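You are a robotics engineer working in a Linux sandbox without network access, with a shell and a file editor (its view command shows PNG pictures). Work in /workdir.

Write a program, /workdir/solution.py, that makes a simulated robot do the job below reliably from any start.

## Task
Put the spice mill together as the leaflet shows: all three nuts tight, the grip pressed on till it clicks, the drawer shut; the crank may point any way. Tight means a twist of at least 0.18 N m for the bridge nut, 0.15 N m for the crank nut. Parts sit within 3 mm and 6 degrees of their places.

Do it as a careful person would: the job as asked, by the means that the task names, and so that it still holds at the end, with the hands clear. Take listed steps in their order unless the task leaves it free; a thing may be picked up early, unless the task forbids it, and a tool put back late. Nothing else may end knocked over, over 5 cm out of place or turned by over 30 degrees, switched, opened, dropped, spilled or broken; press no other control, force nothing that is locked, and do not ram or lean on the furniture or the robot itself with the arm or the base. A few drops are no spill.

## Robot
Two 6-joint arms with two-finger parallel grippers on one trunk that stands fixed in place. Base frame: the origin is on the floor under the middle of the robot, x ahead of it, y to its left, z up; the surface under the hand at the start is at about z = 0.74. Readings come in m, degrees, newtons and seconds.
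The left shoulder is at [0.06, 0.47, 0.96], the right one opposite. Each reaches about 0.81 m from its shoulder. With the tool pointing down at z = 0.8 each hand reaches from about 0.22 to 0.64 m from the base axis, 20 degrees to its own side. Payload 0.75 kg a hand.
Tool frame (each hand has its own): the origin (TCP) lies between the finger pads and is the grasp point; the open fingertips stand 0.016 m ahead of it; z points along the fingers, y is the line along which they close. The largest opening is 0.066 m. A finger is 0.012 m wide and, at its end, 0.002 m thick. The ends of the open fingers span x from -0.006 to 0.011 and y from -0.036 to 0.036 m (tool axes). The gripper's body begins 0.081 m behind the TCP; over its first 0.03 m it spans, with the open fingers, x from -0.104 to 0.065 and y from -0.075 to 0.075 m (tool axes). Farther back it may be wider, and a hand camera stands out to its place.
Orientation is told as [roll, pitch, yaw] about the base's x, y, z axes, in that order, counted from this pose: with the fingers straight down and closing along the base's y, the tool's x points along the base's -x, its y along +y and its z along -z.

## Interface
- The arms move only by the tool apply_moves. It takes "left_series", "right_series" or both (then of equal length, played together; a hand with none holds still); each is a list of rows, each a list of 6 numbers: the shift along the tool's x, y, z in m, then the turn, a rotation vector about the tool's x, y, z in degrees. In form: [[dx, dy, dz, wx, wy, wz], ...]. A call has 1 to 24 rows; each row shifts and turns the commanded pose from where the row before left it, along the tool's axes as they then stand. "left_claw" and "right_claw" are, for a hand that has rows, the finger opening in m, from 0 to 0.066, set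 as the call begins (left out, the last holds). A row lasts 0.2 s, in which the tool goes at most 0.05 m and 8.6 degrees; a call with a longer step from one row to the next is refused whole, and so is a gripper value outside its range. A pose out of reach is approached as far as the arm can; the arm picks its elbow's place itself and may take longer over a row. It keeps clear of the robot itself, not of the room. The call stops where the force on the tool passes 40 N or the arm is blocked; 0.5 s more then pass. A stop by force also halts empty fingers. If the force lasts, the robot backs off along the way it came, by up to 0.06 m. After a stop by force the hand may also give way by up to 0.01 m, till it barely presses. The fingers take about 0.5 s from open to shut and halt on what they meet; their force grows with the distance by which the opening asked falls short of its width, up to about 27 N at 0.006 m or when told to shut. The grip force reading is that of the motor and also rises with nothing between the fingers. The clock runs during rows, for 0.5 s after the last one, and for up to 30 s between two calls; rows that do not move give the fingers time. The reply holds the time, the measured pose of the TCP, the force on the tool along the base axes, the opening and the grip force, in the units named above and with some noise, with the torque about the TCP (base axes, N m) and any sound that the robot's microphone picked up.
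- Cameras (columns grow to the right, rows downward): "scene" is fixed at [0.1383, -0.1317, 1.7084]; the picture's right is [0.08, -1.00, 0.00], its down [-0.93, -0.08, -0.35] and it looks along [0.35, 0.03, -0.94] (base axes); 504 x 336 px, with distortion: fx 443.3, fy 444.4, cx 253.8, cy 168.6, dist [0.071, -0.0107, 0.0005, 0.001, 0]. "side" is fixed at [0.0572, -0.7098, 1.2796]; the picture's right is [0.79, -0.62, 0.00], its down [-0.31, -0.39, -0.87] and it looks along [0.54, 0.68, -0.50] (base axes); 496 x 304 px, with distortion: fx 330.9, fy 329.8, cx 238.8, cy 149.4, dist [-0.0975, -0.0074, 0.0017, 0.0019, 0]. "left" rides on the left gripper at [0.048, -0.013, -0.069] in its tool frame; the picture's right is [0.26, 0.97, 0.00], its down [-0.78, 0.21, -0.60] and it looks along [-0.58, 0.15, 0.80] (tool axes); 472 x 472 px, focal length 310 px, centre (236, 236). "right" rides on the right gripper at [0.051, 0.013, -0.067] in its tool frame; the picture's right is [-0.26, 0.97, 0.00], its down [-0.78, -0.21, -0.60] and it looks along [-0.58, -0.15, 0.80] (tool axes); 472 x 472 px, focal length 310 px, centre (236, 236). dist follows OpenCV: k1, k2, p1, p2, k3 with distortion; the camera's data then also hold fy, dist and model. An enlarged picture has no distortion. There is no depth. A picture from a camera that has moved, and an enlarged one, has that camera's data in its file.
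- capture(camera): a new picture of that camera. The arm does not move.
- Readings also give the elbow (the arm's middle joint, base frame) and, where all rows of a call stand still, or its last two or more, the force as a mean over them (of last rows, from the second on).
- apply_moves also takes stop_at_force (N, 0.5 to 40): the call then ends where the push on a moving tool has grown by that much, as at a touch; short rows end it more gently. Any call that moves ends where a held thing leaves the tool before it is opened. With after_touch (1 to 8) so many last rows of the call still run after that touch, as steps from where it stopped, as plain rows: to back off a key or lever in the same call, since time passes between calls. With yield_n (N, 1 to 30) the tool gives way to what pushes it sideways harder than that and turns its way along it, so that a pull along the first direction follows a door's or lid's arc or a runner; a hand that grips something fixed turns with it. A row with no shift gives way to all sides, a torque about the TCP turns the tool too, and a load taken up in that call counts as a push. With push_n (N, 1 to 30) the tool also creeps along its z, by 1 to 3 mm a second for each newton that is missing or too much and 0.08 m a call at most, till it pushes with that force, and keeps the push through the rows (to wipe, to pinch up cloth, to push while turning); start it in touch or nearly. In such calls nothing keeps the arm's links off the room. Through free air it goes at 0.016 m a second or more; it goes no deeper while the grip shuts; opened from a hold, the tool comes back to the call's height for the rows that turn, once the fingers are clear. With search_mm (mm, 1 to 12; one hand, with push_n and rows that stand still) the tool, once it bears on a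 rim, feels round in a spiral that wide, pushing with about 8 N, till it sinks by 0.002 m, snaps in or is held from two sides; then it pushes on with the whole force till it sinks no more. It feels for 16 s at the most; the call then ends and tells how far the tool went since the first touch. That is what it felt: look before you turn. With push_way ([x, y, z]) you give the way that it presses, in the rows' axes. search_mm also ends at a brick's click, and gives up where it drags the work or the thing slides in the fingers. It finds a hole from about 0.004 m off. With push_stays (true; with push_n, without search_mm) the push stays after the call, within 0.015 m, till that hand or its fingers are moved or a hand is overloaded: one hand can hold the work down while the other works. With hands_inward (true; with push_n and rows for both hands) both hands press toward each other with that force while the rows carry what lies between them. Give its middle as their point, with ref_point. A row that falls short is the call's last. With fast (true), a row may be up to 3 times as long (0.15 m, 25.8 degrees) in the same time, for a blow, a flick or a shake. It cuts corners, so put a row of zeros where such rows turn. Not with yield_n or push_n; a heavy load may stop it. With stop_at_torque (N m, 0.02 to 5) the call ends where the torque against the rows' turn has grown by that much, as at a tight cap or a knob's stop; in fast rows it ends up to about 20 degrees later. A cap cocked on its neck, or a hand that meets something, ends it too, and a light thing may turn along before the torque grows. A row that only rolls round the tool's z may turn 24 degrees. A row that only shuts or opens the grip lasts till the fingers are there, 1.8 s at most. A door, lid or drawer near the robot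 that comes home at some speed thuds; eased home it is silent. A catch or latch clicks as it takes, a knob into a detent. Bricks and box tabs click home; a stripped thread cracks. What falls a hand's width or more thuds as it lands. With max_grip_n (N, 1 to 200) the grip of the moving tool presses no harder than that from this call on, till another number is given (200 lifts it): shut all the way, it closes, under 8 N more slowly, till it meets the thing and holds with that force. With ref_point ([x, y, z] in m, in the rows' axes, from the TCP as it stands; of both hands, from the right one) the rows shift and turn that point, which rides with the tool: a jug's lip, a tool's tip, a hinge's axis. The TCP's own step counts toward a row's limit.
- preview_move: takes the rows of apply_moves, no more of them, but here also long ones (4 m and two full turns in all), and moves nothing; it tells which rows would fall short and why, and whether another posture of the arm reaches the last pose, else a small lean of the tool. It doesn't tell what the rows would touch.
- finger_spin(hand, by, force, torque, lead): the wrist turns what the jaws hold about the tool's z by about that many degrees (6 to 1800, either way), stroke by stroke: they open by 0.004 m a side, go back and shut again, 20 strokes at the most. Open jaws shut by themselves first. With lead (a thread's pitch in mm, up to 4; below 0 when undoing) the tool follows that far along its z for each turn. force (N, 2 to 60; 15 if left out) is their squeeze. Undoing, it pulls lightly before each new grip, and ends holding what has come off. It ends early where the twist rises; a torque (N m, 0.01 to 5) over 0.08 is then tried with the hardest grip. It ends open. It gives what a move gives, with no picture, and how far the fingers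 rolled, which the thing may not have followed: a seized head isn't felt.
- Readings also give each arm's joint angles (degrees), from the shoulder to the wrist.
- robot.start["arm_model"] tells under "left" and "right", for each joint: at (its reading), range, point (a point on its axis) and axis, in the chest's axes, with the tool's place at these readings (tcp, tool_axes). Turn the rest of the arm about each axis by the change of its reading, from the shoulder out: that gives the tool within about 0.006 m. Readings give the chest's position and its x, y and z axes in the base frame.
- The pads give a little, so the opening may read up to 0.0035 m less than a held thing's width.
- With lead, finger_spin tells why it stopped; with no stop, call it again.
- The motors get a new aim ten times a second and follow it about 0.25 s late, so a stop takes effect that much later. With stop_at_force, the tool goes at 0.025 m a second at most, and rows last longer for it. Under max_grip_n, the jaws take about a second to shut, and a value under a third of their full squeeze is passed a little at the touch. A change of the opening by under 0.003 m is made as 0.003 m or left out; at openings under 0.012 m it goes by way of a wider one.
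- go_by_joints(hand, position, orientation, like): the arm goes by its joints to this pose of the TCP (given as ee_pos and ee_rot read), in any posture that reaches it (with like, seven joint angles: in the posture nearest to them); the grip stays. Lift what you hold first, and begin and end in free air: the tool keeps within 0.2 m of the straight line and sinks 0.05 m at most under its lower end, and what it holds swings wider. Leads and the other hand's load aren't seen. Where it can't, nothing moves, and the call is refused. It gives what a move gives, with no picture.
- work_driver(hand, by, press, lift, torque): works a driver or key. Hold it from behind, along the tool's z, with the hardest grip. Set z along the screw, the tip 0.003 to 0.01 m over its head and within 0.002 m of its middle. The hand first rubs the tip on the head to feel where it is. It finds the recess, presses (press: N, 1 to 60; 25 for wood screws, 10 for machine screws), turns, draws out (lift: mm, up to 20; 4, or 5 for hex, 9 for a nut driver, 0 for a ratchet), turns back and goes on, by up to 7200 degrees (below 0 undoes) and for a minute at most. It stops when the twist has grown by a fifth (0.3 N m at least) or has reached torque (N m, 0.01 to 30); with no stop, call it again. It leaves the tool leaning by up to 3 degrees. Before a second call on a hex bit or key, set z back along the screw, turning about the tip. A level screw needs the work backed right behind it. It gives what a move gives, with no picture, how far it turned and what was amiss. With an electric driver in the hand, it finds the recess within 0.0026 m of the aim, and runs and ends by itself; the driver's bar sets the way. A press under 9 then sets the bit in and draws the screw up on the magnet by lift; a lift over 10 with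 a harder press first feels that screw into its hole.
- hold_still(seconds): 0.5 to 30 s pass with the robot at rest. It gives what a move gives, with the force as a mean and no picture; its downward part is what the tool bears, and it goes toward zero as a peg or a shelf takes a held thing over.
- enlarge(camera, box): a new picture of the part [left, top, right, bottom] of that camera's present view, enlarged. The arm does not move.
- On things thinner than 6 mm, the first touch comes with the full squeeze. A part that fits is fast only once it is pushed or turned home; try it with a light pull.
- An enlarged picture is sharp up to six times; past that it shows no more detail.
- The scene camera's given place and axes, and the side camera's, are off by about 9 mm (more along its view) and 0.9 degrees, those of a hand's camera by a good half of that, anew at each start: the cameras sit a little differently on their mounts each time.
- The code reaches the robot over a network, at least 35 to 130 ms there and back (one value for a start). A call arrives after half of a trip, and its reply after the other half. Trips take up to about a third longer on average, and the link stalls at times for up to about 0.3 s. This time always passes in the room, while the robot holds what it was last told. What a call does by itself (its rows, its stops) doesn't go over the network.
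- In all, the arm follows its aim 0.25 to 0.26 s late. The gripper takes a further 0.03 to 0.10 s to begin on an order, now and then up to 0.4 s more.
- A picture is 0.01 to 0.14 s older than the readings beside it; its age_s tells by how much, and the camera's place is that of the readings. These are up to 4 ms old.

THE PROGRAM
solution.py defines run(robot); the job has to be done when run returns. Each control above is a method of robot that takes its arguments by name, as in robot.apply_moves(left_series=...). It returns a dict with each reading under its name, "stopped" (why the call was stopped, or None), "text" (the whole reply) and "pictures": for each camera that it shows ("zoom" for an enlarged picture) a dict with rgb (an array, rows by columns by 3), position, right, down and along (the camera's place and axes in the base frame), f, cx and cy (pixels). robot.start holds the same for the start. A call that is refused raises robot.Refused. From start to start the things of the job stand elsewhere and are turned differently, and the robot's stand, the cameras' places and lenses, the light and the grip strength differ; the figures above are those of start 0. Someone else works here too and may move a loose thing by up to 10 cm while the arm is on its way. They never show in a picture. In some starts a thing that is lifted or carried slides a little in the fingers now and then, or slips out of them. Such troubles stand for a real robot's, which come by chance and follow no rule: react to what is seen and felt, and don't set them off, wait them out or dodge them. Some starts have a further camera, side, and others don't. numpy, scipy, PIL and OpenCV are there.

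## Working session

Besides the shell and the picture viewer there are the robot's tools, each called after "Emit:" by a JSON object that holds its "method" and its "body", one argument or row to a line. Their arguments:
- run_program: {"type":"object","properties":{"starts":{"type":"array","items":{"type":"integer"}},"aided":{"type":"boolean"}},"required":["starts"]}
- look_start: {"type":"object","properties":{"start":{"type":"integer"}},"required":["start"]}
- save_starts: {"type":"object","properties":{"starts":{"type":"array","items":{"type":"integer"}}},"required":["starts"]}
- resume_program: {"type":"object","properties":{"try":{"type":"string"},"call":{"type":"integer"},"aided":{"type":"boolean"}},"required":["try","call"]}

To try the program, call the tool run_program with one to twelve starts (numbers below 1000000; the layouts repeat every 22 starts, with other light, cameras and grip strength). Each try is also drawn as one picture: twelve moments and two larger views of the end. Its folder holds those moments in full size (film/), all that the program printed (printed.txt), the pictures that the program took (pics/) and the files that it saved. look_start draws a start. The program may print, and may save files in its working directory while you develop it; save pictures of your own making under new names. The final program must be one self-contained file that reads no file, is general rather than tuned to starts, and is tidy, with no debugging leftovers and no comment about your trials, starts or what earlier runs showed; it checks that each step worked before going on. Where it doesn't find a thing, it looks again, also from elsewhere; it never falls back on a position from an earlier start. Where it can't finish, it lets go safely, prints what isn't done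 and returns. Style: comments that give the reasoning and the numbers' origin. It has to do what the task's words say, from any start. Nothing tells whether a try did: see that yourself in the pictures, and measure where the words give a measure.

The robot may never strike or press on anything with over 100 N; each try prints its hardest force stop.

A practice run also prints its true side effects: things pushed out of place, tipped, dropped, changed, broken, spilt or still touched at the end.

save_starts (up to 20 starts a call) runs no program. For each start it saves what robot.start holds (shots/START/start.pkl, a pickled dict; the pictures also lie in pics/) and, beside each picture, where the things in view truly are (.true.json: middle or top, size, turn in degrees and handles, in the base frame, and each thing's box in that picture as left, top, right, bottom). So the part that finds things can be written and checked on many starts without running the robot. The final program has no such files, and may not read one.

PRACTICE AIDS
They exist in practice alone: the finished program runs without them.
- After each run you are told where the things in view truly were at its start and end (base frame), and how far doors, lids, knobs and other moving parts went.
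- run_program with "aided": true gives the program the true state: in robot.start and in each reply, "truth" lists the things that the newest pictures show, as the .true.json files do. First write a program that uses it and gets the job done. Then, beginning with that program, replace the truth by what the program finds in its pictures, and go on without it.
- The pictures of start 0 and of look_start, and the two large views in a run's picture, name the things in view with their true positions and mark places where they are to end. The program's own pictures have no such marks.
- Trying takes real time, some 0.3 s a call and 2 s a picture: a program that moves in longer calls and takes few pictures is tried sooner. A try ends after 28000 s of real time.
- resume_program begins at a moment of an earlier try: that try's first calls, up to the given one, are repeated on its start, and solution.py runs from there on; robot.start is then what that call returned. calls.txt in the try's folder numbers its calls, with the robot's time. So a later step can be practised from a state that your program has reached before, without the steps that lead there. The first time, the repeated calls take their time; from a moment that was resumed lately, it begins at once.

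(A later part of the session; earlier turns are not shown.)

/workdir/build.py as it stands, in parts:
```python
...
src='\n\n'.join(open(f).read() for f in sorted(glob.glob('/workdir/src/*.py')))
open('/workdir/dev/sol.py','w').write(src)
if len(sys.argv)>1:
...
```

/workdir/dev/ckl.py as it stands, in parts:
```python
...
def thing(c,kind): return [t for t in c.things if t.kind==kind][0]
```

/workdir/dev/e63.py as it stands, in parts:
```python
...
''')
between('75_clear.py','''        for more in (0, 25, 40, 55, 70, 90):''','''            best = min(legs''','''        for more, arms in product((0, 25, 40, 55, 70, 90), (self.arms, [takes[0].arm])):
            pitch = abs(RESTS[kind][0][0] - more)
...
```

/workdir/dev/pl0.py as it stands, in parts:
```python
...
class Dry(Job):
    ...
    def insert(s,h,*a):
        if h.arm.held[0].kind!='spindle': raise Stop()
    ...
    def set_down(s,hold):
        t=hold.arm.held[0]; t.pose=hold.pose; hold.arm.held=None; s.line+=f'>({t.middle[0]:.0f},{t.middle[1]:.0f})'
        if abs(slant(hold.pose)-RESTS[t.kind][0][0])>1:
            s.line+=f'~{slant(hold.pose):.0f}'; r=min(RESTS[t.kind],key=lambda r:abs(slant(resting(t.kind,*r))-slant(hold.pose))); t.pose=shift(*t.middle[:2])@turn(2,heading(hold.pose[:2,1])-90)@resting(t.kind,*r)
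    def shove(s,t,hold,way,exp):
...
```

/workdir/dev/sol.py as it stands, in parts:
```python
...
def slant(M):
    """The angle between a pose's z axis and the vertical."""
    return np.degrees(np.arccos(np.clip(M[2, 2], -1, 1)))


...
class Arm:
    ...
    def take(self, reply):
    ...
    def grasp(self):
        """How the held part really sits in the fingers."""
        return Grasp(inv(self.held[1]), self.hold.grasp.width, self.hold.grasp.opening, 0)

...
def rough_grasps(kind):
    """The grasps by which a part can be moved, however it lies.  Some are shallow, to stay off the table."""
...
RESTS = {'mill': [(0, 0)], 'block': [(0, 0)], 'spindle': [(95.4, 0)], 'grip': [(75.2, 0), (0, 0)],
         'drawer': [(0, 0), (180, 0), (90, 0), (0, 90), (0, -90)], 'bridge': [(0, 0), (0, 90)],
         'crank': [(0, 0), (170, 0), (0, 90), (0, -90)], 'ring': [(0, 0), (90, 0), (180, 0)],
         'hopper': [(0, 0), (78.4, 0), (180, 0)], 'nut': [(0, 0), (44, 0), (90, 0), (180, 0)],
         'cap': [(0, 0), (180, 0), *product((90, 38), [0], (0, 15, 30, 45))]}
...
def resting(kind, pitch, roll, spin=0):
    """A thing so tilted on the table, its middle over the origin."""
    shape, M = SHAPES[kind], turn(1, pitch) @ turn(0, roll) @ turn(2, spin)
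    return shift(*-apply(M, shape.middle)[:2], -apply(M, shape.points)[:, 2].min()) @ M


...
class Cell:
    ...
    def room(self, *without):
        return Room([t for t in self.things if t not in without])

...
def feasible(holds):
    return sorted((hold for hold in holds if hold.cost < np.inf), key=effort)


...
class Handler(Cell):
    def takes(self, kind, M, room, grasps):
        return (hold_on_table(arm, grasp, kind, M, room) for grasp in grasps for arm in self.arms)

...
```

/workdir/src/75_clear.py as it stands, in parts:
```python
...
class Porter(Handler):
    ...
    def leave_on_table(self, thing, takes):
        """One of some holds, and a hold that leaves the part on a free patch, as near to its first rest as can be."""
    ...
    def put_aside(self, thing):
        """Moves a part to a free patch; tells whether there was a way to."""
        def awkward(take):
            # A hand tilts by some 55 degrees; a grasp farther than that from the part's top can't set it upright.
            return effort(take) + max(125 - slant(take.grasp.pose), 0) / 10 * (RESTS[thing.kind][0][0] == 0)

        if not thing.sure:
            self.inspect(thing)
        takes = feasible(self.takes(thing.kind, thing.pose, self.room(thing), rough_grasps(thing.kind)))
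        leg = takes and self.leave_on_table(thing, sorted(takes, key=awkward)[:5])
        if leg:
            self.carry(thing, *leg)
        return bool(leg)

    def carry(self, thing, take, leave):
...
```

```bash
cd /workdir && cat src/80_steps.py
```

```text
# ---------------------------------------------------------------------------------------------------------------
# Work at the mill: fitting a part into its place and turning nuts
# ---------------------------------------------------------------------------------------------------------------

class Way:
    """How a part goes down onto its seat, by its heights above that.

    It comes in at rise, can catch at the entries, and is lowered to depth; it may stay slack higher than that.
    Where it catches, it is moved about by up to feel.
    """

    def __init__(self, rise, entries, depth, slack=3.0, feel=4.0):
        self.rise, self.entries, self.depth, self.slack, self.feel = rise, entries, depth, slack, feel


SPINDLE_STEP = 36       # how far above its seat the bridge meets the flat step under the spindle's thread
WAYS = {
    'spindle': Way(33, (11,), 1.5, feel=0),     # its pivot meets the recess's floor; moved about, it would only swing
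    'ring': Way(112, (16,), 9),                 # the fingertips near the top plate; it slides down the rest
    'hopper': Way(96, (10,), 1.5, feel=0),      # it goes over the ring; held by its thin wall, it would swing too
    'bridge': Way(61, (55.5, SPINDLE_STEP, 22), 1.5),       # the spindle's tip, its step, the studs
    'nut': Way(16, (8,), 2, 8, 2.5),            # a nut comes to rest on its thread, just under the entry
    'crank': Way(27, (19.5,), 1.5),
    'cap': Way(16, (7.5,), 1.5, 8, 2.5),
    'grip': Way(24, (15.5,), 0, 5, 0),          # feeling about would only drag the crank along
}
THREADED = 'nut', 'cap'
PITCH, THREAD = 1.0, 6.1        # of all three nuts, and how far they go from taking the thread to their seats
FIRST_TURN = 32


class Fitter(Porter):
    def see_against_mill(self, arm, thing, sigma, tilts=(), **options):
        """Where the mill is by this arm's reckoning here and now, and a fit of a part on it in the same picture."""
        view = arm.look()
        mill = self.see_mill(arm, view=view)
        mill = np.eye(4) if mill is None else mill
        if thing is self.mill:
            return mill, None
        others = [(t.shape, t.pose if arm.held and t is arm.held[0] else mill @ t.pose)
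                  for t in self.things if t.shape and t is not thing]
        turns = {'cap': (-20, 0, 20), 'crank': (-8, -4, 0, 4, 8)}.get(thing.kind, (0,))
        guesses = [mill @ turn(2, a) @ thing.pose for a in turns]
        guesses += [mill @ shift(*thing.pose[:3, 3] + (0, 0, tilt / 2)) @ turn(2, a) @ turn(1, tilt) @ turn(2, -a)
                    @ pose(thing.pose[:3, :3]) for tilt in tilts for a in range(0, 360, 30)]
        return mill, locate(view, thing.shape, mill @ thing.pose, sigma, others=others, guesses=guesses, **options)

    def see_fitted(self, arm, thing, sigma, **options):
        """A fit of a part on the mill, free of the arm's errors."""
        mill, found = self.see_against_mill(arm, thing, sigma, **options)
        found.pose = inv(mill) @ found.pose
        return found

    def align(self, arm, support):
        """Notes how far the mill, or a part on it, is seen off its place by this arm's reckoning here and now."""
        sigma = (0.4, 0.4, 0.4, 0.6, 0.6, 0.1) if support.kind == 'spindle' else (1.5, 1.5, 0.7, 0.3, 0.3, 2.5)
        self.seen, found = self.see_against_mill(arm, support, sigma, reach=4 if support.kind == 'spindle' else 10)
        if found and found.score > 0.3:
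            self.seen = found.pose @ inv(support.pose)

    def insert(self, hold, support):
        """Lowers the held part onto its seat.  Where it is held up, it is lifted and aimed anew."""
        arm, thing = hold.arm, hold.arm.held[0]
        way, self.seen = WAYS[thing.kind], np.eye(4)

        def tool(height):
            return self.seen @ shift(z=height) @ hold.pose @ inv(arm.held[1])

        def followed(goal):
            """Whether the part went down with the hand, rather than turning or sliding in the fingers."""
            self.see_held(arm)
            off = gap(self.seen @ shift(z=goal) @ hold.pose, arm.pose @ arm.held[1])
            print('  FOLLOWED', off)
            return off[2] < way.slack + 2 and norm(off[:2]) < 6 and norm(off[3:5]) < 7

        def pass_entry(entry, goal):
            self.lower(arm, tool(entry + 9), step=10)
            for attempt in range(6 if way.feel else 10):
                self.align(arm, support)
                self.see_held(arm)
                if arm.margin(tool(goal)) < -7:         # it has turned too far in the fingers
                    break
                # The pictures' error comes back at each look, so later attempts aim a little beside.
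                self.seen = shift(*apply(turn(2, 137 * attempt), (0.75 * max(attempt - 1, 0) ** 0.5, 0, 0))) @ self.seen
                self.lower(arm, tool(entry + 4), step=3, feel=0)
                if (arm.pose - tool(entry))[2, 3] > -1:
                    arm.settle(tool(entry + 2.5), 0.5, 3, np.inf, 6)
                free, axis = entry - goal - 2, self.seen if thing.kind == 'bridge' else None
                if thing.kind == 'bridge' and abs(goal + self.lower(arm, tool(goal), free, 3, 0) - SPINDLE_STEP) < 3:
                    self.sweep(arm, tool(goal))
                left = self.lower(arm, tool(goal), free, 3, way.feel, axis)
                print('  LEFT', thing.kind, entry, round(left, 1), gap(tool(goal), arm.pose))
                if left < way.slack and (self.take_thread(arm) if thing.kind in THREADED else followed(goal)):
                    return True
                self.lift(arm, max((tool(entry + 10) - arm.pose)[2, 3], 8))
                if arm.margin(tool(goal)) > -7:
                    arm.line(arm.leant(shift(z=max((arm.pose - tool(0))[2, 3], entry + 6)) @ tool(0)), 5)

        self.travel(arm, self.raised(arm, tool(way.rise), 22))
        try:
            arm.line(tool(way.rise + 10), 6)
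            if all(pass_entry(e, way.depth if e == way.entries[-1] else e - 5) for e in way.entries):
                return
            self.lift(arm, (tool(way.rise + 10) - arm.pose)[2, 3])
        except Trouble as trouble:
            # What slips out here may well have dropped into its place.
            arm.jaws(hold.grasp.opening)
            self.withdraw(arm)
            seat = shift(z=THREAD * (thing.kind in THREADED)) @ hold.pose
            raise Trouble(str(trouble), None if self.see_seated(arm, thing, seat) > 0.5 else thing) from None
        raise Trouble(f'the {thing.kind} did not go into its place')

    def sweep(self, arm, P):
        """Works the bridge over the spindle's step, on which it rests, and comes back to above a pose.

        The loose spindle just leans along, by up to 15 mm.  Only beyond that does the bridge slide, first till
        the thread nestles against the hole's wall, and on the way back from there across the hole's middle.
        """
        start = arm.pose
        across = turn(2, heading(start[:3, 3] - arm.shoulder))[:3, 1]       # this way the hand keeps its height
        for way in (across, -across, across):
            for _ in range(16):
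                gone = (arm.pose - start)[:3, 3]
                if gone[2] < -4 or gone @ way > 20 or (gone @ way > 12 and arm.force @ way < -4.5):
                    break
                arm.line(shift(*6 * way - (0, 0, 2 * (arm.force[2] < 4))) @ arm.pose, 2.5)
                print('    sweep', gap(start, arm.pose), arm.force)
        arm.ease()
        arm.settle(P, 1.5, np.inf, np.inf)

    def take_thread(self, arm):
        """Gives the held nut its first turn, and tells whether it has taken the thread.  A pull would lift the spindle."""
        start, (nut, held) = arm.pose, arm.held
        axis = shift(*(start @ held)[:3, 3])
        arm.follow([axis @ turn(2, -a) @ inv(axis) @ start for a in np.linspace(0, FIRST_TURN, 9)[1:]])
        drift = (arm.pose @ held - axis)[:3, 3]
        print('    first turn', drift, arm.force)
        return self.caught(arm) if nut.kind == 'nut' else norm(drift[:2]) < 2.5 and drift[2] > -3.5

    def caught(self, arm):
        """Whether the held part is fast, so that a light pull doesn't lift it."""
        start, pulled = arm.pose, 0
        while arm.force[2] > -6 and pulled < 60:
            arm.line(shift(z=10) @ arm.pose, 5)
            pulled += 10
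            print('    pull', gap(start, arm.pose), arm.force)
            if (arm.pose - start)[2, 3] > 4.5:
                return False
        arm.line(shift(z=-pulled) @ arm.pose, 8)
        return True

    def see_seated(self, arm, thing, seat):
        """Looks whether a part is on its seat; one that is clearly seen off it stays loose.  Gives the fit's score."""
        thing.pose = seat
        spin = {'crank': 5, 'bridge': 3, 'cap': 20}.get(thing.kind, 0.1)
        found = self.see_fitted(arm, thing, (1, 1, 3, 2, 2, spin))
        if found.score < 0.5:
            found = self.see_fitted(arm, thing, (6, 6, 6, 12, 12, spin), tilts=(7, 14, 21), reach=10, keep=6)
        if found.score < 0.5:
            found = self.see_fitted(arm, thing, (20, 20, 10, 12, 12, 3 * spin), reach=45)
        off = gap(seat, found.pose)
        print('  SEATED', thing.kind, round(found.score, 2), found.count, off)
        thing.loose = found.score > 0.5 and (norm(off[:3]) > 3.5 or norm(off[3:5]) > 7)
        if thing.loose:
            thing.pose = found.pose
        return found.score

    def release(self, hold, seat):
        """Lets go of a part on the mill, and checks that it sits."""
        arm, thing = hold.arm, hold.arm.held[0]
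        self.let_go(arm, min(hold.grasp.opening, hold.grasp.width + 10))
        self.see_seated(arm, thing, seat)
        if thing.loose:
            raise Trouble(f'the {thing.kind} sits askew')

    def stroke(self, hold, torque, fast, press):
        """Shuts the fingers on a nut and turns it down.  Gives the angle, and whether the twist rose to torque."""
        arm, axis = hold.arm, self.seen @ hold.pose
        start = arm.pose
        angles = np.linspace(0, hold.stroke, int(hold.stroke / (15 if fast else 7.5)) + 2)[1:]
        # Three rows stand still while the fingers shut.
        arm.follow([start] * 3 + [axis @ turn(2, -a) @ shift(z=-press) @ inv(axis) @ start for a in angles], 0,
                   fast=fast, stop_at_torque=torque)
        print('    stroke', gap(start, arm.pose)[5].round(), arm.force, arm.torque, round(arm.width, 1))
        if arm.width < hold.grasp.width - 8:
            return 0.0, False
        return -gap(start, arm.pose)[5], 'torque' in (arm.reply['stopped'] or '')

    def swing_back(self, hold, height):
        """Opens the fingers and takes them back to where a stroke begins, on a nut at a height above its seat."""
        arm, axis = hold.arm, self.seen @ hold.pose
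        arm.ease()

        def tool(angle, lift):
            return axis @ turn(2, angle) @ shift(z=height + lift) @ hold.grasp.pose @ SHALLOW

        angle = wrap(heading((inv(axis) @ arm.pose)[:2, 1])) - 90
        # The shoulder's friction can let the hand sag by 15 mm on the way, so it goes back that much higher.
        path = [tool(a, 14) for a in np.linspace(angle, 0, int(-angle / 15) + 2)]
        arm.follow([arm.pose] * 3 + path + [tool(0, lift) for lift in (8, 3, 0)], hold.grasp.opening, fast=True)
        arm.settle(tool(0, 0), 2.5, 3, 3)

    def screw(self, hold, nut, torque=None, press=0):
        """Turns a nut down stroke by stroke, till the twist reaches torque; without one, to just above its seat."""
        arm, seat = hold.arm, pose(None, hold.pose[:3, 3])
        height, stops, low = (nut.pose - seat)[2, 3], 0, 0
        for n in range(int(2.5 * THREAD / PITCH * 360 / hold.stroke) + 10):
            # Weak fingers slip before the twist is reached; then it comes down, but not under the task's figure.
            asked = max((torque or 0) - max(low - 1200, 0) / 4000, 0.16)
            angle, stopped = self.stroke(hold, asked, low == 0, press)
            height -= PITCH * angle / 360
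            self.swing_back(hold, max(height, 0))
            nut.pose = shift(z=max(height, 0)) @ seat
            if n % 4 == 0 or stopped or angle == 0:
                found = self.see_fitted(arm, nut, (0.7, 0.7, 2, 0.5, 0.5, 20 if nut.kind == 'cap' else 0.1))
                print('  HEIGHT', nut.kind, n, round(height, 2), round(found.score, 2), gap(seat, found.pose)[:3], stopped, round(angle), low)
                # Counting turns is the finer measure; the picture tells when the nut hasn't followed the fingers.
                if found.score > 0.5 and abs((found.pose - seat)[2, 3] - 1 - height) > 3:
                    height = (found.pose - seat)[2, 3] - 1
                elif found.score <= 0.5 and angle == 0:
                    raise Trouble(f'the {nut.kind} fell off its thread', nut)
            low += angle * (height < 1)
            stops = (stops + 1) * stopped
            if height < 3 and (stops >= 2 if torque else stopped or height < 0.8):
                nut.pose = seat
                return self.withdraw(arm)
            if stops > 3:
                break
        raise Trouble(f'the {nut.kind} did not go down')

    def start_nut(self, hold, support):
        """Sets the held nut on its thread, where it stays from then on."""
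        nut = hold.arm.held[0]
        self.insert(hold, support)
        nut.pose, nut.loose, hold.arm.held = shift(z=THREAD - PITCH * FIRST_TURN / 360) @ hold.pose, False, None
        self.swing_back(hold, THREAD)
        return nut

    def reach_nut(self, nut, seat, arms):
        """Brings open fingers to a nut that is on its thread; gives the hold for turning it."""
        room = self.room(nut)
        hold = min((hold_for_turning(seat, arm, grasp, room) for arm in arms for grasp in grasps_for(nut.kind)),
                   key=lambda h: h.cost + h.grasp.cost)
        if hold.cost == np.inf:
            raise Trouble(f'no hand can turn the {nut.kind}')
        P = shift(z=(nut.pose - seat)[2, 3]) @ hold.pose @ hold.grasp.pose @ SHALLOW
        self.travel(hold.arm, shift(z=24) @ P, hold.grasp.opening)
        self.align(hold.arm, self.mill)
        self.lower(hold.arm, self.seen @ P, step=6)
        hold.arm.settle(self.seen @ P, 2, 2, 2)
        return hold

    def teamwork(self, M):
        """With the crank at a pose: a hold that steadies it and leaves the other hand most room to turn the cap.

        The open fingers stand astride the crank's end, which keeps it from turning but leaves it free to rise.
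        """
        fixed = [t for t in self.things if t.kind not in ('crank', 'cap')]
        best = Hold(np.inf, None, None, M)
        for holder in self.arms:
            for tilt in (76, 68, 60, 52, 45):
                grasp = pinch((62, 0, 3), 180, tilt, 14, spare=12)
                P = M @ grasp.pose
                hold = easiest(holder, grasp, Room(fixed), grasp.opening, [(M, [P, shift(z=35) @ P])])
                if hold.cost + 0.4 < best.cost:
                    room = Room([*fixed, Thing('crank', M), Thing('hand', P)])
                    hold.cost += min(hold_for_turning(CAP_SEAT, self.other(holder), g, room).cost + g.cost
                                     for g in grasps_for('cap'))
                    best = min(best, hold, key=lambda h: h.cost)
        return best

    def find_crank(self, crank):
        """Finds which way the crank points, for a touch is enough to turn it."""
        # Seen from the scene camera, the crank stands out over the mat beyond the mill.
        corners = level(oblong(-90, 90, -90, 90), CRANK_SEAT[2, 3])
        corners -= (corners - self.scene[:3, 3]) * corners[:, 2:] / (corners[:, 2:] - self.scene[2, 3])
        view, others = self.overview(corners[:, :2]), self.scenery(crank)
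        guess = max((CRANK_SEAT @ turn(2, a) for a in range(0, 360, 4)),
                    key=lambda M: view.slide(crank.shape, M, 5, others)[0])
        found = locate(view, crank.shape, guess, (2, 2, 2, 1, 3, 4), others=others)
        print('  CRANK', round(found.score, 2), to_vector(found.pose))
        if found.score > 0.35:
            crank.pose = CRANK_SEAT @ turn(2, heading(found.pose[:2, 0]))

    def steady(self, crank, hold):
        """Puts a hand astride the crank and brings it to the hold's heading.  The hand stays, in the other's way."""
        arm = hold.arm
        self.travel(arm, shift(z=45) @ crank.pose @ hold.grasp.pose, 40)
        arm.line(shift(z=32) @ crank.pose @ hold.grasp.pose, 6)
        crank.pose = crank.pose @ SAGGING
        found = self.see_fitted(arm, crank, (2, 2, 2, 1, 3, 5))
        print('  CRANK', round(found.score, 2), to_vector(found.pose))
        crank.pose = CRANK_SEAT @ turn(2, heading((found if found.score > 0.4 else crank).pose[:2, 0]))
        self.lower(arm, crank.pose @ hold.grasp.pose, step=8)
        arm.jaws(hold.grasp.opening)
        arm.settle(hold.pose @ hold.grasp.pose, 2, 3, 3)
        crank.pose = hold.pose
        self.things.append(Thing('hand', arm.pose))

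    def push(self, arm, P, step=5.0):
        """Moves the hand toward the mill's back, to a pose or till something holds it.  Gives the way left."""
        lag = 0.0
        while True:
            start = arm.pose
            way = gap(start, P)
            left = way[0]
            print('    push', gap(P, arm.pose), round(lag, 1), arm.force)
            if left < 1 or lag > 14:
                arm.line(shift(-lag) @ start, 6)
                return left
            way *= 1 if lag < 7 else 0
            way[0] = min(step, left + 0.5)
            # Raising the hand would first wind up the shoulder's friction, and then lift it too far.
            way[2] = 0 if arm.bearing else min(way[2], 0)
            arm.line(arm.leant(moved(start, way)), step / 2.5)
            lag = max(lag + way[0] - (arm.pose - start)[0, 3], 0)
```

```bash
cd /workdir && cat src/90_job.py
```

```text
# ---------------------------------------------------------------------------------------------------------------
# The leaflet's steps.  Each can be begun again after a mishap.
# ---------------------------------------------------------------------------------------------------------------

DRAWER_SEAT, BRIDGE_SEAT = shift(-6, 0, PORCH), shift(z=108) @ turn(2, 90)
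NUT_SEATS = shift(0, STUD_Y, 122), shift(0, -STUD_Y, 122)
CRANK_SEAT, CAP_SEAT = shift(z=144), shift(z=156)
SAGGING = shift(z=0.4) @ turn(1, 5.5)       # the crank, till the cap clamps it
# The twists to stop at, well over the task's 0.18 and 0.15 N m; the fingers slip at about 0.35.
NUT_TWIST, CAP_TWIST = 0.26, 0.22


class Job(Fitter):
    team = None     # the hold that steadies the crank

    def fitted(self, kind, seat=None):
        """The part of a kind that is on the mill, or on the thread over a seat; None if there is none."""
        for thing in self.things:
            if thing.kind == kind and not thing.loose and (seat is None or norm((thing.pose - seat)[:2, 3]) < 5):
                return thing

    def in_place(self, kind, seat):
        """The part that is on a seat, or None.  One that is lost, and isn't on the table, may have fallen there."""
        if kind in self.missing():
            self.survey()
        for arm in sorted(self.arms, key=lambda arm: norm(arm.shoulder - seat[:3, 3])):
            if kind in self.missing() and not self.fitted(kind, seat) and not arm.held:
                thing, P = Thing(kind, seat), self.outlook(arm, seat[:3, 3] + (0, 0, 25))
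                if P is not None:
                    self.travel(arm, P, OPEN)
                    if self.see_seated(arm, thing, shift(z=THREAD * (kind in THREADED)) @ seat) > 0.55:
                        self.things.append(thing)
        return self.fitted(kind, seat)

    def find_bearings(self):
        for arm in self.arms:
            arm.swing(PARKED[arm.side], OPEN)
        self.find_mill()
        self.survey(by_hand=False)
        for arm in self.arms:
            self.calibrate(arm)
            self.park(arm)
        for thing in [t for t in self.things if not t.sure]:
            self.attempt(f'make out the {thing.kind}', partial(self.inspect, thing))
        if self.missing():
            self.survey()

    def start_drawer(self):
        """Slides the drawer a third of the way in, as far as the fingers on its sides allow."""
        # Its back dips a little, so that it feels the porch and stays well under the lintel.
        begun = shift(-52, 0, PORCH + 1.5) @ turn(1, 3)
        leave, lane = partial(hold_on_mill, [begun], (-42, 0, 0)), Room(self.lane())
        apart = {t: lane.distance(apply(t.pose, t.shape.points), 99) for t in self.movable() if t.kind != 'drawer'}
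        for thing in sorted(apart, key=apart.get):
            room = Room([t for t in self.things if t.kind != 'drawer'])
            cramped = all(effort(leave(arm, grasp, room)) > 3 for arm in self.arms for grasp in grasps_for('drawer'))
            if apart[thing] < (40 if cramped else 0) and not self.put_aside(thing):
                self.free(thing)
        hold = self.fetch('drawer', leave)
        arm, self.seen = hold.arm, np.eye(4)

        def tool(x, z=0):
            return self.seen @ shift(x, 0, z) @ begun @ inv(arm.held[1])

        self.travel(arm, tool(-52, 40))
        self.lower(arm, tool(-48, 12), step=10)
        # The opening is 2 mm wider than the drawer and 10 mm higher.  Later attempts aim a little beside.
        for aside, height in ((0, 1), (0, 0), (1, 1), (-1, 0), (2, 0), (-2, 1)):
            self.align(arm, self.mill)
            self.see_held(arm)
            self.seen = shift(y=aside) @ self.seen
            arm.settle(tool(-46, 7), 1, 3, 3)
            self.lower(arm, tool(-44, height), step=3, feel=0)
            if self.push(arm, tool(0, height + 0.5), 3.5) < 8:
                self.lower(arm, tool(0, -2), step=2, feel=0)
                drawer, left = arm.held[0], (tool(0) - arm.pose)[0, 3]
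                self.let_go(arm, OPEN)
                drawer.pose, drawer.loose = shift(-52 - left, 0, PORCH), False
                return
            arm.line(tool(-48, 3), 5)
            self.lift(arm, 9)
        raise Trouble('the drawer did not go into its opening')

    def shut_drawer(self):
        """Pushes on its front with the fingers wide astride the knob: they slide 7 mm aside, and must not hook it."""
        drawer = self.fitted('drawer')
        room = self.room(drawer)
        grasps = [Grasp(lean((-36, 0, 14), azimuth, tilt) @ shift(z=-16), 34, 42, abs(tilt - 52) / 30 + abs(azimuth) / 30)
                  for tilt in (38, 45, 52, 60) for azimuth in (0, -15, 15)]
        hold = min((hold_on_mill([shift(-8) @ DRAWER_SEAT], (-52, 0, 0), arm, grasp, room)
                    for arm in self.arms for grasp in grasps),
                   key=lambda h: h.cost + h.grasp.cost)
        if hold.cost == np.inf:
            raise Trouble('no hand can push the drawer')
        arm = hold.arm
        self.travel(arm, shift(-14, 0, 35) @ drawer.pose @ hold.grasp.pose, hold.grasp.opening)
        self.align(arm, self.mill)
        self.lower(arm, self.seen @ shift(-12) @ drawer.pose @ hold.grasp.pose, step=8)
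        # The aim lies 8 mm beyond shut, and the corners of the tilted fingertips stand 3 mm ahead of their middle.
        left = self.push(arm, self.seen @ shift(8) @ DRAWER_SEAT @ hold.grasp.pose, 6) - 11
        arm.line(shift(-40, 0, 30) @ arm.pose, 8)
        drawer.pose = shift(-max(left, 0)) @ DRAWER_SEAT
        found = self.see_fitted(arm, drawer, (3, 1, 0.5, 0.5, 0.5, 1))
        print('  SHUT', left, round(found.score, 2), gap(DRAWER_SEAT, found.pose))
        if found.score > 0.45:
            left = (DRAWER_SEAT - found.pose)[0, 3]
        drawer.pose = shift(-max(left, 0)) @ DRAWER_SEAT
        if left > 2.5:
            raise Trouble(f'the drawer stands {left:.0f} mm open')

    def fetch_for(self, kind, seat, dislike=lambda arm, grasp: 0):
        """Fetches a part that goes straight down onto its seat."""
        way = WAYS[kind]

        def leave(arm, grasp, room):
            hold = hold_on_mill([shift(z=way.depth) @ seat @ turn(2, a) for a in spins(kind)],
                                (0, 0, way.rise - way.depth), arm, grasp, room)
            hold.cost += dislike(arm, grasp)
            return hold

        hold = self.fetch(kind, leave)
        hold.pose = shift(z=-way.depth) @ hold.pose
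        return hold

    def place(self, kind, seat):
        if not self.in_place(kind, seat):
            hold = self.fetch_for(kind, seat)
            self.insert(hold, self.mill)
            self.release(hold, hold.pose)

    def fit_spindle(self):
        """Before it goes in for good, the spindle serves to draw out what no hand can get at, in either hand."""
        def dislike(arm, grasp):
            # Held high up, it keeps the hand above the mill's studs.
            return np.inf if arm in used else rake * ((88 - grasp.pose[2, 3]) / 6 + abs(147 - slant(grasp.pose)) / 10)

        if self.in_place('spindle', shift(z=RECESS)):
            return
        if self.missing():
            self.survey()
        if not any(arm.held for arm in self.arms):
            self.bring_near(self.arms)
        used, rake = [], bool(self.stranded())
        while not used or (len(used) < 2 and self.stranded(np.inf)):
            if used:
                self.fitted('spindle').loose = True
            hold = self.fetch_for('spindle', shift(z=RECESS), dislike)
            used.append(hold.arm)
            self.bring_near([hold.arm])
            self.insert(hold, self.mill)
            self.release(hold, hold.pose)

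    def fit_nut(self, seat, torque):
        nut = self.in_place('nut', seat)
        if nut:
            hold = self.reach_nut(nut, seat, self.arms)
        else:
            hold = self.fetch('nut', partial(hold_for_turning, seat))
            nut = self.start_nut(hold, self.mill)
        self.screw(hold, nut, torque)

    def fit_crank(self):
        """The crank is laid so that it points where a hand can steady it."""
        if self.fitted('crank') or (self.team and self.in_place('crank', self.team.pose @ SAGGING)):
            return
        teams = [self.teamwork(CRANK_SEAT @ turn(2, a)) for a in range(105, 256, 15)]
        print('  TEAMS', [(round(heading(t.pose[:2, 0])), round(t.cost, 1)) for t in teams])
        least = min(team.cost for team in teams)

        def leave(arm, grasp, room):
            holds = [hold_on_mill([team.pose], (0, 0, WAYS['crank'].rise), arm, grasp, room) for team in teams]
            for hold, team in zip(holds, teams):
                hold.cost, hold.team = hold.cost + team.cost - least, team
            return min(holds, key=lambda h: h.cost)

        if least == np.inf:
            raise Trouble('no hand can steady the crank')
        hold = self.fetch('crank', leave)
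        crank, self.team = hold.arm.held[0], hold.team
        self.insert(hold, self.fitted('spindle'))
        self.release(hold, hold.pose @ SAGGING)
        crank.pose = hold.pose

    def fit_cap(self):
        """The spindle would turn along with the cap, so the other hand steadies the crank meanwhile."""
        crank, cap = self.fitted('crank'), self.in_place('cap', CAP_SEAT)
        self.find_crank(crank)
        if abs(gap(crank.pose, self.team.pose)[5]) > 15:
            team = self.teamwork(crank.pose)
            self.team = team if team.cost < np.inf else self.team
        holder, turner = self.team.arm, self.other(self.team.arm)

        def leave(arm, grasp, room):
            if arm is holder:
                return Hold(np.inf, arm, grasp, None)
            return hold_for_turning(CAP_SEAT, arm, grasp, room + Room([Thing('hand', self.team.pose @ self.team.grasp.pose)]))

        hold = None if cap else self.fetch('cap', leave)
        try:
            self.steady(crank, self.team)
            if cap:
                hold = self.reach_nut(cap, CAP_SEAT, [turner])
            else:
                cap = self.start_nut(hold, self.fitted('spindle'))
            # Till the crank is clamped, only the spindle's friction holds it; a push of 8 mm, some 6 N, is enough.
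            self.screw(hold, cap, CAP_TWIST, press=8)
        finally:
            self.attempt('take a hand away', partial(self.clear, turner))
            self.things = [t for t in self.things if t.kind != 'hand']
            holder.jaws(40)
            self.lift(holder, 32)

    def fit_grip(self):
        crank = self.fitted('crank')
        self.find_crank(crank)
        seat = crank.pose @ shift(PIN, 0, 9.7)
        if self.in_place('grip', seat):         # it fell onto the pin, so it hasn't clicked
            self.fitted('grip').loose = True
        # A hand that points upward can hardly see the crank.
        hold = self.fetch_for('grip', seat, lambda arm, grasp: max(100 - slant(grasp.pose), 0) / 15)
        arm = hold.arm
        self.insert(hold, crank)
        # It clicks at about 16 N; the arm gives some 2 mm for each newton.
        arm.heard, clicked = '', False
        for _ in range(14):
            way = gap(arm.pose, self.seen @ hold.pose @ inv(arm.held[1])) / 2
            if way[2] > 2 and not arm.bearing:      # it has gone by the pin
                break
            way[2] = -6
            arm.line(arm.leant(moved(arm.pose, way)), 2)
            print('    press', way, arm.force, arm.heard)
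            clicked = 'snap' in arm.heard or 'click' in arm.heard
            if clicked or arm.force[2] > 32:
                break
        arm.ease()
        if not clicked and not self.caught(arm):
            self.lift(arm, 25)
            raise Trouble('the grip did not click')
        grip = arm.held[0]
        self.let_go(arm, hold.grasp.opening)
        self.see_seated(arm, grip, seat)
        grip.loose = False

    def steps(self):
        return [
            ('find the mill and its parts', self.find_bearings),
            ('put the drawer in', self.start_drawer),
            ('shut the drawer', self.shut_drawer),
            ('stand the spindle in the body', self.fit_spindle),
            ('put the ring burr on', partial(self.place, 'ring', shift(z=RECESS))),
            ('put the hopper on', partial(self.place, 'hopper', shift(z=TOP))),
            ('put the bridge on', partial(self.place, 'bridge', BRIDGE_SEAT)),
            # One nut tightened alone would tip the bridge over the hopper's rim.
            ('run the first bridge nut down', partial(self.fit_nut, NUT_SEATS[0], None)),
            ('tighten the second bridge nut', partial(self.fit_nut, NUT_SEATS[1], NUT_TWIST)),
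            ('tighten the first bridge nut', partial(self.fit_nut, NUT_SEATS[0], NUT_TWIST)),
            ('put the crank on', self.fit_crank),
            ('tighten the crank nut', self.fit_cap),
            ('press the grip on', self.fit_grip),
        ]

    def clear(self, arm):
        """Takes a hand away from wherever it is, with what it holds, and parks it."""
        if abs(arm.joints - PARKED[arm.side]).max() > 6:
            if arm.held:
                self.lift(arm, 30)
            elif self.room().clearance(arm.pose, arm.width) < 15:
                self.withdraw(arm)
            self.park(arm)

    def attempt(self, name, action):
        """Tells whether an action worked."""
        try:
            action()
            return True
        except (Trouble, self.robot.Refused, ArithmeticError, LookupError, ValueError) as trouble:
            print(f'Trying to {name}: {trouble}.')
            if not isinstance(trouble, Trouble): __import__('traceback').print_exc(file=__import__('sys').stdout)
            if getattr(trouble, 'lost', None):
                self.forget(trouble.lost)
            return False

    def recover(self):
        """Parks the hands that hold nothing."""
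        for arm in self.arms:
            if arm.held is None:
                if arm.width < 55:
                    arm.jaws(arm.width + 10)
                self.attempt('take a hand away', partial(self.clear, arm))

    def work(self, steps):
        """Does the steps in order, each with up to twelve attempts.  Gives those that are left."""
        for i, (name, step) in enumerate(steps):
            for self.setbacks in range(12):
                if self.attempt(name, step):
                    break
                self.recover()
            else:
                return steps[i:]
        return []

    def finish(self):
        """Leaves both hands empty and clear of the work."""
        for arm in self.arms:
            if arm.held:
                self.attempt('put a part down', partial(self.put_down, arm))
        self.recover()


def run(robot):
    job = Job(robot)
    left = job.work(job.steps())
    job.finish()
    print('Not done: ' + '; '.join(name for name, _ in left) + '.' if left else 'The mill is put together.')
```

```bash
cd /workdir && cp -r src src_051 && python - <<'E'
import sys,re
sys.path.insert(0,'/workdir/dev'); from ed import *
sub('75_clear.py','''        takes = feasible(self.takes(thing.kind, thing.pose, self.room(thing), rough_grasps(thing.kind)))
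        leg = takes and self.leave_on_table(thing, sorted(takes, key=awkward)[:5])
''','''        takes = feasible(self.takes(thing.kind, thing.pose, self.room(thing), rough_grasps(thing.kind)))
        takes.sort(key=awkward)
        # Besides the best takes, one of each other sort is tried: with a shallow one the hand can roll farthest.
        others = {take.grasp.cost: take for take in reversed(takes[5:])}.values()
        leg = takes and self.leave_on_table(thing, takes[:5] + sorted(others, key=awkward)[:6])
''')
s=open('/workdir/dev/pl0.py').read()
s=s.replace("r=min(RESTS[t.kind],key=lambda r:abs(slant(resting(t.kind,*r))-slant(hold.pose)));","r=RESTS[t.kind][0] if t.kind in('bridge','crank') and slant(hold.pose)<59 else min(RESTS[t.kind],key=lambda r:abs(slant(resting(t.kind,*r))-slant(hold.pose)));")
open('/workdir/dev/pl0.py','w').write(s)
E
./build.py dev/xa.py && timeout 560 python dev/mc0.py 2 205 207 208 213 219 224 243 245 247 | cut -c1-420
```

```text
207 L7  dra:L10:0.3,1.5|| *dropped spindle(-6,136)/95 spi:L84:0.3>(-165,-50) spi:L52:1.0,0.5| rin:L30:0.2,1.0| hop:L14:0.6,1.2| *dropped bridge(-235,113)/90 bri:L90:0.1>(-165,-25)~55 bri:L30:0.4,1.7| nut:L30:0.1,1.4/114| nut:R45:0.6,1.5/108| cra:R38:0.6,0.8|@-150 cap:L30:0.4,2.0/96| gri:R40:0.4,0.0| 20s
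208 L8  gri:R96:0.4>(-240,25) dra:R30:0.2,1.0|| spi:L45:0.5,0.6| rin:L52:0.6,1.5| hop:L40:0.9,0.9| bri:R20:0.1>(-65,-325) bri:R52:1.7,2.1| nut:R20:0.3>(-165,0) nut:L38:0.5,2.5/72| nut:R38:0.6,2.0/96| *dropped crank(-90,115)/90 cra:L90:0.5>(-165,0)~55 cra:R38:1.7,1.3|@-120 *moved cap(-88,-140)/0 cap:R20:0.1>(-165,-0) cap:L45:0.5,4.0/48| gri:L50:0.4,0.5| 22s
213 L13 dra:R20:0.9,0.2|| spi:L52:0.5,1.0| rin:L20:0.0>(-215,125) rin:R20:0.0,0.8| hop:L53:1.0,1.2| *moved bridge(-114,62)/0 bri:R10:0.7,1.3| nut:R20:0.2,4.6/42| nut:R10:0.1,1.1/144| *dropped crank(10,-369)/90 cra:R90:0.1>(-165,125)~55 cra:R30:0.4,0.6|@165 cap:R20:0.0,1.2/144| gri:R40:0.5,0.3| 24s
219 L19 dra:L10:1.2,1.1|| spi:L20:0.0,0.0| rin:L10:0.3,0.6| hop:L14:0.6,0.8| *dropped bridge(-143,-331)/90 bri:R90:0.3>(-140,-75)~55 bri:L10:0.6,1.0| nut:R20:0.1>(-140,-25) nut:L20:0.2,0.8/144| nut:R20:0.6,1.2/132| cra:R30:0.5,0.5|@-150 cap:L30:0.7,0.7/144| gri:R40:0.4,0.2| 32s
243 L3  rin:L30:0.0>(-240,0) dra:L20:0.4>(-190,100) dra:R20:0.2,0.2|| spi:R30:0.1,0.1| rin:R30:0.5,1.1| hop:R24:0.6,0.7| *dropped bridge(-116,-91)/90 bri:R90:0.2>(-190,100)~55 bri:R30:0.4,1.7| nut:R52:1.7,5.7/36| nut:R20:0.2,1.8/102| cra:R45:0.9,1.1|@150 *dropped cap(47,-199)/180 cap:R132:0.7>(-215,125)~90 cap:R45:0.4,2.5/84| gri:R40:0.4,0.0| 19s
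224 L4  dra:R30:0.5,0.9|| PUSH bridgeR25:0.5(55,-180)>(51,-181) spi:L45:0.5,0.6| rin:L52:0.6,1.6| hop:L40:0.9,0.9| *dropped bridge(-34,-201)/90 bri:R90:0.4>(-190,25)~55 bri:L20:0.2>(-190,25) bri:R52:1.5,2.2| *dropped nut(-25,-143)/180 nut:R20:0.3>(-165,25) nut:L45:0.6,2.1/84| nut:R144:1.3>(-165,25)~90 nut:L45:0.6>(-165,25) nut:R38:0.5,1.8/96| cra:L45:0.6,0.8|@120 cap:R45:0.6,3.4/54| gri:R50:0.5,0.2| 29s
245 L5  *dropped crank(-100,40)/170 cra:L144:1.4>(-215,25)~90 dra:R30:1.0,1.2|| spi:L30:0.1,0.3| rin:L30:0.6,1.1| hop:L17:0.6,1.1| bri:R45:0.7,1.9| *dropped nut(-139,85)/90 nut:L45:0.4,2.9/66| nut:R45:0.6,1.4/108| cra:R90:0.2>(-165,-25)~55 cra:L30:0.3,1.0|@180 cap:R10:0.0>(-165,-25) cap:L30:0.4,2.2/84| gri:R35:0.7,0.6| 23s
247 L7  dra:L10:0.2,1.6|| spi:L20:0.0,0.6| rin:L30:0.2,1.1| hop:L14:0.6,1.5| bri:L38:0.6,1.5| *dropped nut(-5,-92)/90 nut:R20:0.0>(-165,-25) nut:L30:0.4,1.5/114| PUSH nutR25:0.2(-5,-92)>(-18,-80) nut:R45:0.8,1.4/108| *dropped crank(-16,-88)/170 cra:R132:1.5>(-190,-50)~70 cra:L90:0.0>(-190,-50)~55 cra:R38:0.6,0.8|@-150 cap:L30:0.5,2.1/84| gri:R40:0.5,0.0| 40s
```

```bash
cd /workdir && (timeout 400 python dev/mc0.py 2 205 205 205 > /tmp/mc205.txt 2>&1 &) ; grep -n "print(" src/*.py | cut -c1-170; awk 'length>120 {print FILENAME": "FNR": "length}' src/*.py; cat dev/hooks.py | head -80; cat dev/xf.py; cat dev/xa.py
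```

```text
src/30_arm.py:225:        print('eye', best.score, self.eye[:3, 3])
src/60_job.py:174:            print('survey', kind, round(belief, 2), thing and to_vector(thing.pose))
src/60_job.py:192:        print('inspect', thing.kind, round(belief, 2), seen and to_vector(seen.pose))
src/70_handle.py:192:        print('before', gap(P, arm.pose))
src/70_handle.py:196:        print('width', arm.width, gap(P, arm.pose))
src/70_handle.py:236:                print('    wiggle', gap(P, arm.pose), round(lag, 1), arm.force)
src/70_handle.py:247:            print('    sink', gap(P, arm.pose), round(lag, 1), arm.force)
src/75_clear.py:64:        print('CARRY', thing.kind, take.arm.side, round(take.cost, 1), round(leave.cost, 1), to_vector(take.grasp.pose), to_vector(leave.pose))
src/75_clear.py:158:        print('SHOVE', thing.kind, arm.side, round(hold.cost, 1), to_vector(hold.pose), way, to_vector(expected))
src/75_clear.py:171:            print('    shove', gap(shift(*way * share) @ P, arm.pose), arm.force)
src/75_clear.py:242:            print('PLAN', thing.kind, *[f'{a.arm.side} {a.cost:.1f} {b.cost:.1f} {a.grasp.pose[:3, 3]} {180 - slant(a.grasp.pose):.0f} {to_vector(b.po
src/80_steps.py:73:            print('  FOLLOWED', off)
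src/80_steps.py:92:                print('  LEFT', thing.kind, entry, round(left, 1), gap(tool(goal), arm.pose))
src/80_steps.py:127:                print('    sweep', gap(start, arm.pose), arm.force)
src/80_steps.py:137:        print('    first turn', drift, arm.force)
src/80_steps.py:146:            print('    pull', gap(start, arm.pose), arm.force)
src/80_steps.py:162:        print('  SEATED', thing.kind, round(found.score, 2), found.count, off)
src/80_steps.py:184:        print('    stroke', gap(start, arm.pose)[5].round(), arm.force, arm.torque, round(arm.width, 1))
src/80_steps.py:216:                print('  HEIGHT', nut.kind, n, round(height, 2), round(found.score, 2), gap(seat, found.pose)[:3], stopped, round(angle), low)
src/80_steps.py:281:        print('  CRANK', round(found.score, 2), to_vector(found.pose))
src/80_steps.py:292:        print('  CRANK', round(found.score, 2), to_vector(found.pose))
src/80_steps.py:307:            print('    push', gap(P, arm.pose), round(lag, 1), arm.force)
src/90_job.py:104:        print('  SHUT', left, round(found.score, 2), gap(DRAWER_SEAT, found.pose))
src/90_job.py:167:        print('  TEAMS', [(round(heading(t.pose[:2, 0])), round(t.cost, 1)) for t in teams])
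src/90_job.py:231:            print('    press', way, arm.force, arm.heard)
src/90_job.py:277:            print(f'Trying to {name}: {trouble}.')
src/90_job.py:314:    print('Not done: ' + '; '.join(name for name, _ in left) + '.' if left else 'The mill is put together.')
src/10_shapes.py: 133: 121
src/30_arm.py: 96: 121
src/30_arm.py: 150: 121
src/30_arm.py: 180: 121
src/50_survey.py: 129: 121
src/50_survey.py: 150: 124
src/60_job.py: 63: 122
src/60_job.py: 97: 121
src/60_job.py: 99: 123
src/70_handle.py: 73: 122
src/70_handle.py: 137: 121
src/75_clear.py: 64: 143
src/75_clear.py: 122: 129
src/75_clear.py: 125: 124
src/75_clear.py: 227: 121
src/75_clear.py: 242: 174
src/80_steps.py: 132: 123
src/80_steps.py: 216: 142
src/90_job.py: 88: 122
src/90_job.py: 196: 126
# ======== dev hooks ========
import pickle, os, sys, json, time
np.set_printoptions(precision=2,suppress=True,linewidth=200)
NAMES={'spice drawer':'drawer','burr spindle':'spindle','ring burr':'ring','copper hopper':'hopper','mill bridge':'bridge','mill crank':'crank','bridge nut':'nut','crank nut':'cap','crank grip':'grip','spindle block':'block'}
class Rec:
    """counts calls, keeps a log of the moves"""
    def __init__(s,robot,n=0): s.r=robot; s.start=robot.start; s.Refused=robot.Refused; s.n=n; s.t=0; s.log=open('moves.txt','w')
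    def __getattr__(s,name):
        f=getattr(s.r,name)
        def g(**k):
            r=f(**k); s.n+=1; s.t=r.get('t',s.t); s.text=r.get('text','')
            if name not in('capture','enlarge'):
                for side in ('left','right'):
                    if side+'_series' in k or k.get('hand')==side or name=='hold_still':
                        rows=np.array(k.get(side+'_series',[[0]*6])); 
                        print(s.n,r['t'],name[:5],side[0],len(rows),(rows.sum(0)*[1e3,1e3,1e3,1,1,1]).round(1),{a:b for a,b in k.items() if 'series' not in a},'->',r[side+'_ee_pos'],r[side+'_ee_rot'],'F',r[side+'_ft_force'],'T',r[side+'_wrist_torque'],'w',r[side+'_gripper_width'],r[side+'_grasp_force'],extra(r),file=s.log,flush=True)
                if extra(r): print('   !',s.n,str(extra(r))[:150])
            return r
        return g
def extra(r): return {k:v for k,v in r.items() if not k.startswith(('left_','right_','chest')) and k not in('t','text','pictures','truth') and v and 'allow' not in k and 'so far' not in k} or ''
ROBOT=[None]; NPIC=[0]
def dbg(view,items,tag):
    sc=2 if view.size.max()<600 else 1
    im=cv2.resize(view.rgb[:,:,::-1],None,fx=sc,fy=sc,interpolation=cv2.INTER_CUBIC)
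    for shape,M,oth in items:
        P,n=view.outline(shape,M,oth,4)
        if len(P)==0: continue
        u=view.pixels(P); off,w=view.nearest_edges(u,n,2)
        for p,o,k in zip(u,off,w): cv2.circle(im,tuple(np.int32(((p+0.5)*sc-0.5)*8)),7,(0,255,0) if abs(o)<1 and k>0.3 else (255,0,255),-1,cv2.LINE_AA,3)
    cv2.imwrite(f'd{ROBOT[0].n:04d}_{tag}.jpg',im)
KIND={id(s):k for k,s in SHAPES.items()}
_locate=locate
def locate(view,shape,expected,sigma,frame=None,others=(),*a,**k):
    f=_locate(view,shape,expected,sigma,frame,others,*a,**k); tag=KIND.get(id(shape),'x')
    dbg(view,[(shape,f.pose,others)],tag)
    c=shift(*shape.middle) if tag=='mill' else np.eye(4)
    print(f'   see {ROBOT[0].n} {tag} {f.score:.2f} n{f.count} d',gap(expected@c,f.pose@c))
    pickle.dump(dict(rgb=view.rgb,f=view.f,centre=view.centre,camera=view.camera,blockers=[(KIND.get(id(s),'finger%d'%(s is FINGER_MASKS[1])),M) for s,M in view.blockers],expected=expected,found=f.pose,sigma=sigma,frame=frame,others=[(KIND.get(id(s)),M) for s,M in others]),open(f'v{ROBOT[0].n:04d}_{tag}.pkl','wb'))
    return f
def snap(arm,tag,at=None,size=None):
    v=arm.look(at,size); cv2.imwrite(f's{ROBOT[0].n:04d}_{tag}.jpg',v.rgb[:,:,::-1]); return v
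def scene_snap(cell,tag,at=(0,0,100),half=130,cam='scene'):
    lens=cell.robot.start['pictures'][cam] if cam in cell.robot.start['pictures'] else cell.lenses[cam]
    v=View(lens,cell.arms[0].base@camera_pose(lens)); u=v.pixels(np.array(at,float)); h=half*v.f/norm(v.camera[:3,3]-at)
    r=cell.robot.enlarge(camera=cam,box=[int(x) for x in (u[0]-h*1.3,u[1]-h,u[0]+h*1.3,u[1]+h)])
    cv2.imwrite(f's{ROBOT[0].n:04d}_{tag}.jpg',r['pictures']['zoom']['rgb'][:,:,::-1]); return r
def truth(cell,*kinds,near=1e9):
    r=cell.robot.capture(camera='scene'); t=r.get('truth') or []; t=t['things'] if isinstance(t,dict) else t
    for x in t:
        p=apply(cell.truebase,np.array(x['centre'])*1e3)
        if NAMES.get(x['name']) in kinds and norm(p[:2])<near: print('   TRUTH',x['name'],p,'yaw',x['yaw'],{k:v for k,v in x.items() if k not in('name','centre','size','yaw','box','foot_top_z') and v})
class Pk(pickle.Pickler):
    def persistent_id(s,o):
        if isinstance(o,Rec): return 'robot'
        if isinstance(o,Shape): return KIND.get(id(o))
    def reducer_override(s,o):
        if isinstance(o,type) and globals().get(o.__name__) is o: return (str,('CLS:'+o.__name__,))
        return NotImplemented
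def state(o,memo):
    if isinstance(o,Rec): return ('@robot',)
    if isinstance(o,Shape): return ('@shape',KIND.get(id(o)))
    if type(o).__name__ in globals() and hasattr(o,'__dict__'):
        if id(o) not in memo: memo[id(o)]=d={'@cls':type(o).__name__}; d.update({k:state(v,memo) for k,v in o.__dict__.items()})
        return memo[id(o)]
    if type(o) in(list,tuple): return type(o)(state(v,memo) for v in o)
    if type(o) is dict: return {k:state(v,memo) for k,v in o.items()}
    return o
def unstate(o,robot,memo):
    if type(o) is tuple and o and isinstance(o[0],str) and o[0]=='@robot': return robot
    if type(o) is tuple and o and isinstance(o[0],str) and o[0]=='@shape': return SHAPES.get(o[1])
    if type(o) is dict and '@cls' in o:
        if id(o) not in memo:
            c=globals()['Job' if o['@cls']=='Cell' and 'Job' in globals() else o['@cls']]; memo[id(o)]=x=c.__new__(c); x.__dict__.update({k:unstate(v,robot,memo) for k,v in o.items() if k!='@cls'})
        return memo[id(o)]
    if type(o) in(list,tuple): return type(o)(unstate(v,robot,memo) for v in o)
    if type(o) is dict: return {k:unstate(v,robot,memo) for k,v in o.items()}
    return o
def save(cell,tag):
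    cell.arms[0].take(cell.robot.hold_still(seconds=0.5))
    pickle.dump((cell.robot.n,state(cell,{}),cell.robot.start),open(f'ck_{tag}.pkl','wb')); print(f'CHECKPOINT {tag} call {cell.robot.n} t {cell.robot.t} wall {time.time()-T0:.0f}')
def drive(job,first=0,last=99):
    steps=job.steps()
    for i,st in enumerate(steps):
        if i<first or i>last: continue
        print(f'==== STEP {i} {st[0]} call {job.robot.n} t {job.robot.t}')
        left=job.work([st])
        if i==0 and not left:
            LAY=pickle.load(open('/workdir/dev/layouts.pkl','rb'))
            m=min((l['mill'] for l in LAY.values()),key=lambda m:norm(np.array(m[:2])+job.base[:2,3])); job.truebase=shift(-m[0],-m[1],-740)
        if left: print('GAVE UP',st[0]); break
        save(job,str(i))
    job.finish()
    print('END t',job.robot.t,'calls',job.robot.n,'wall',round(time.time()-T0))
def run(robot):
    robot=ROBOT[0]=Rec(robot); drive(Job(robot),0,12)
```

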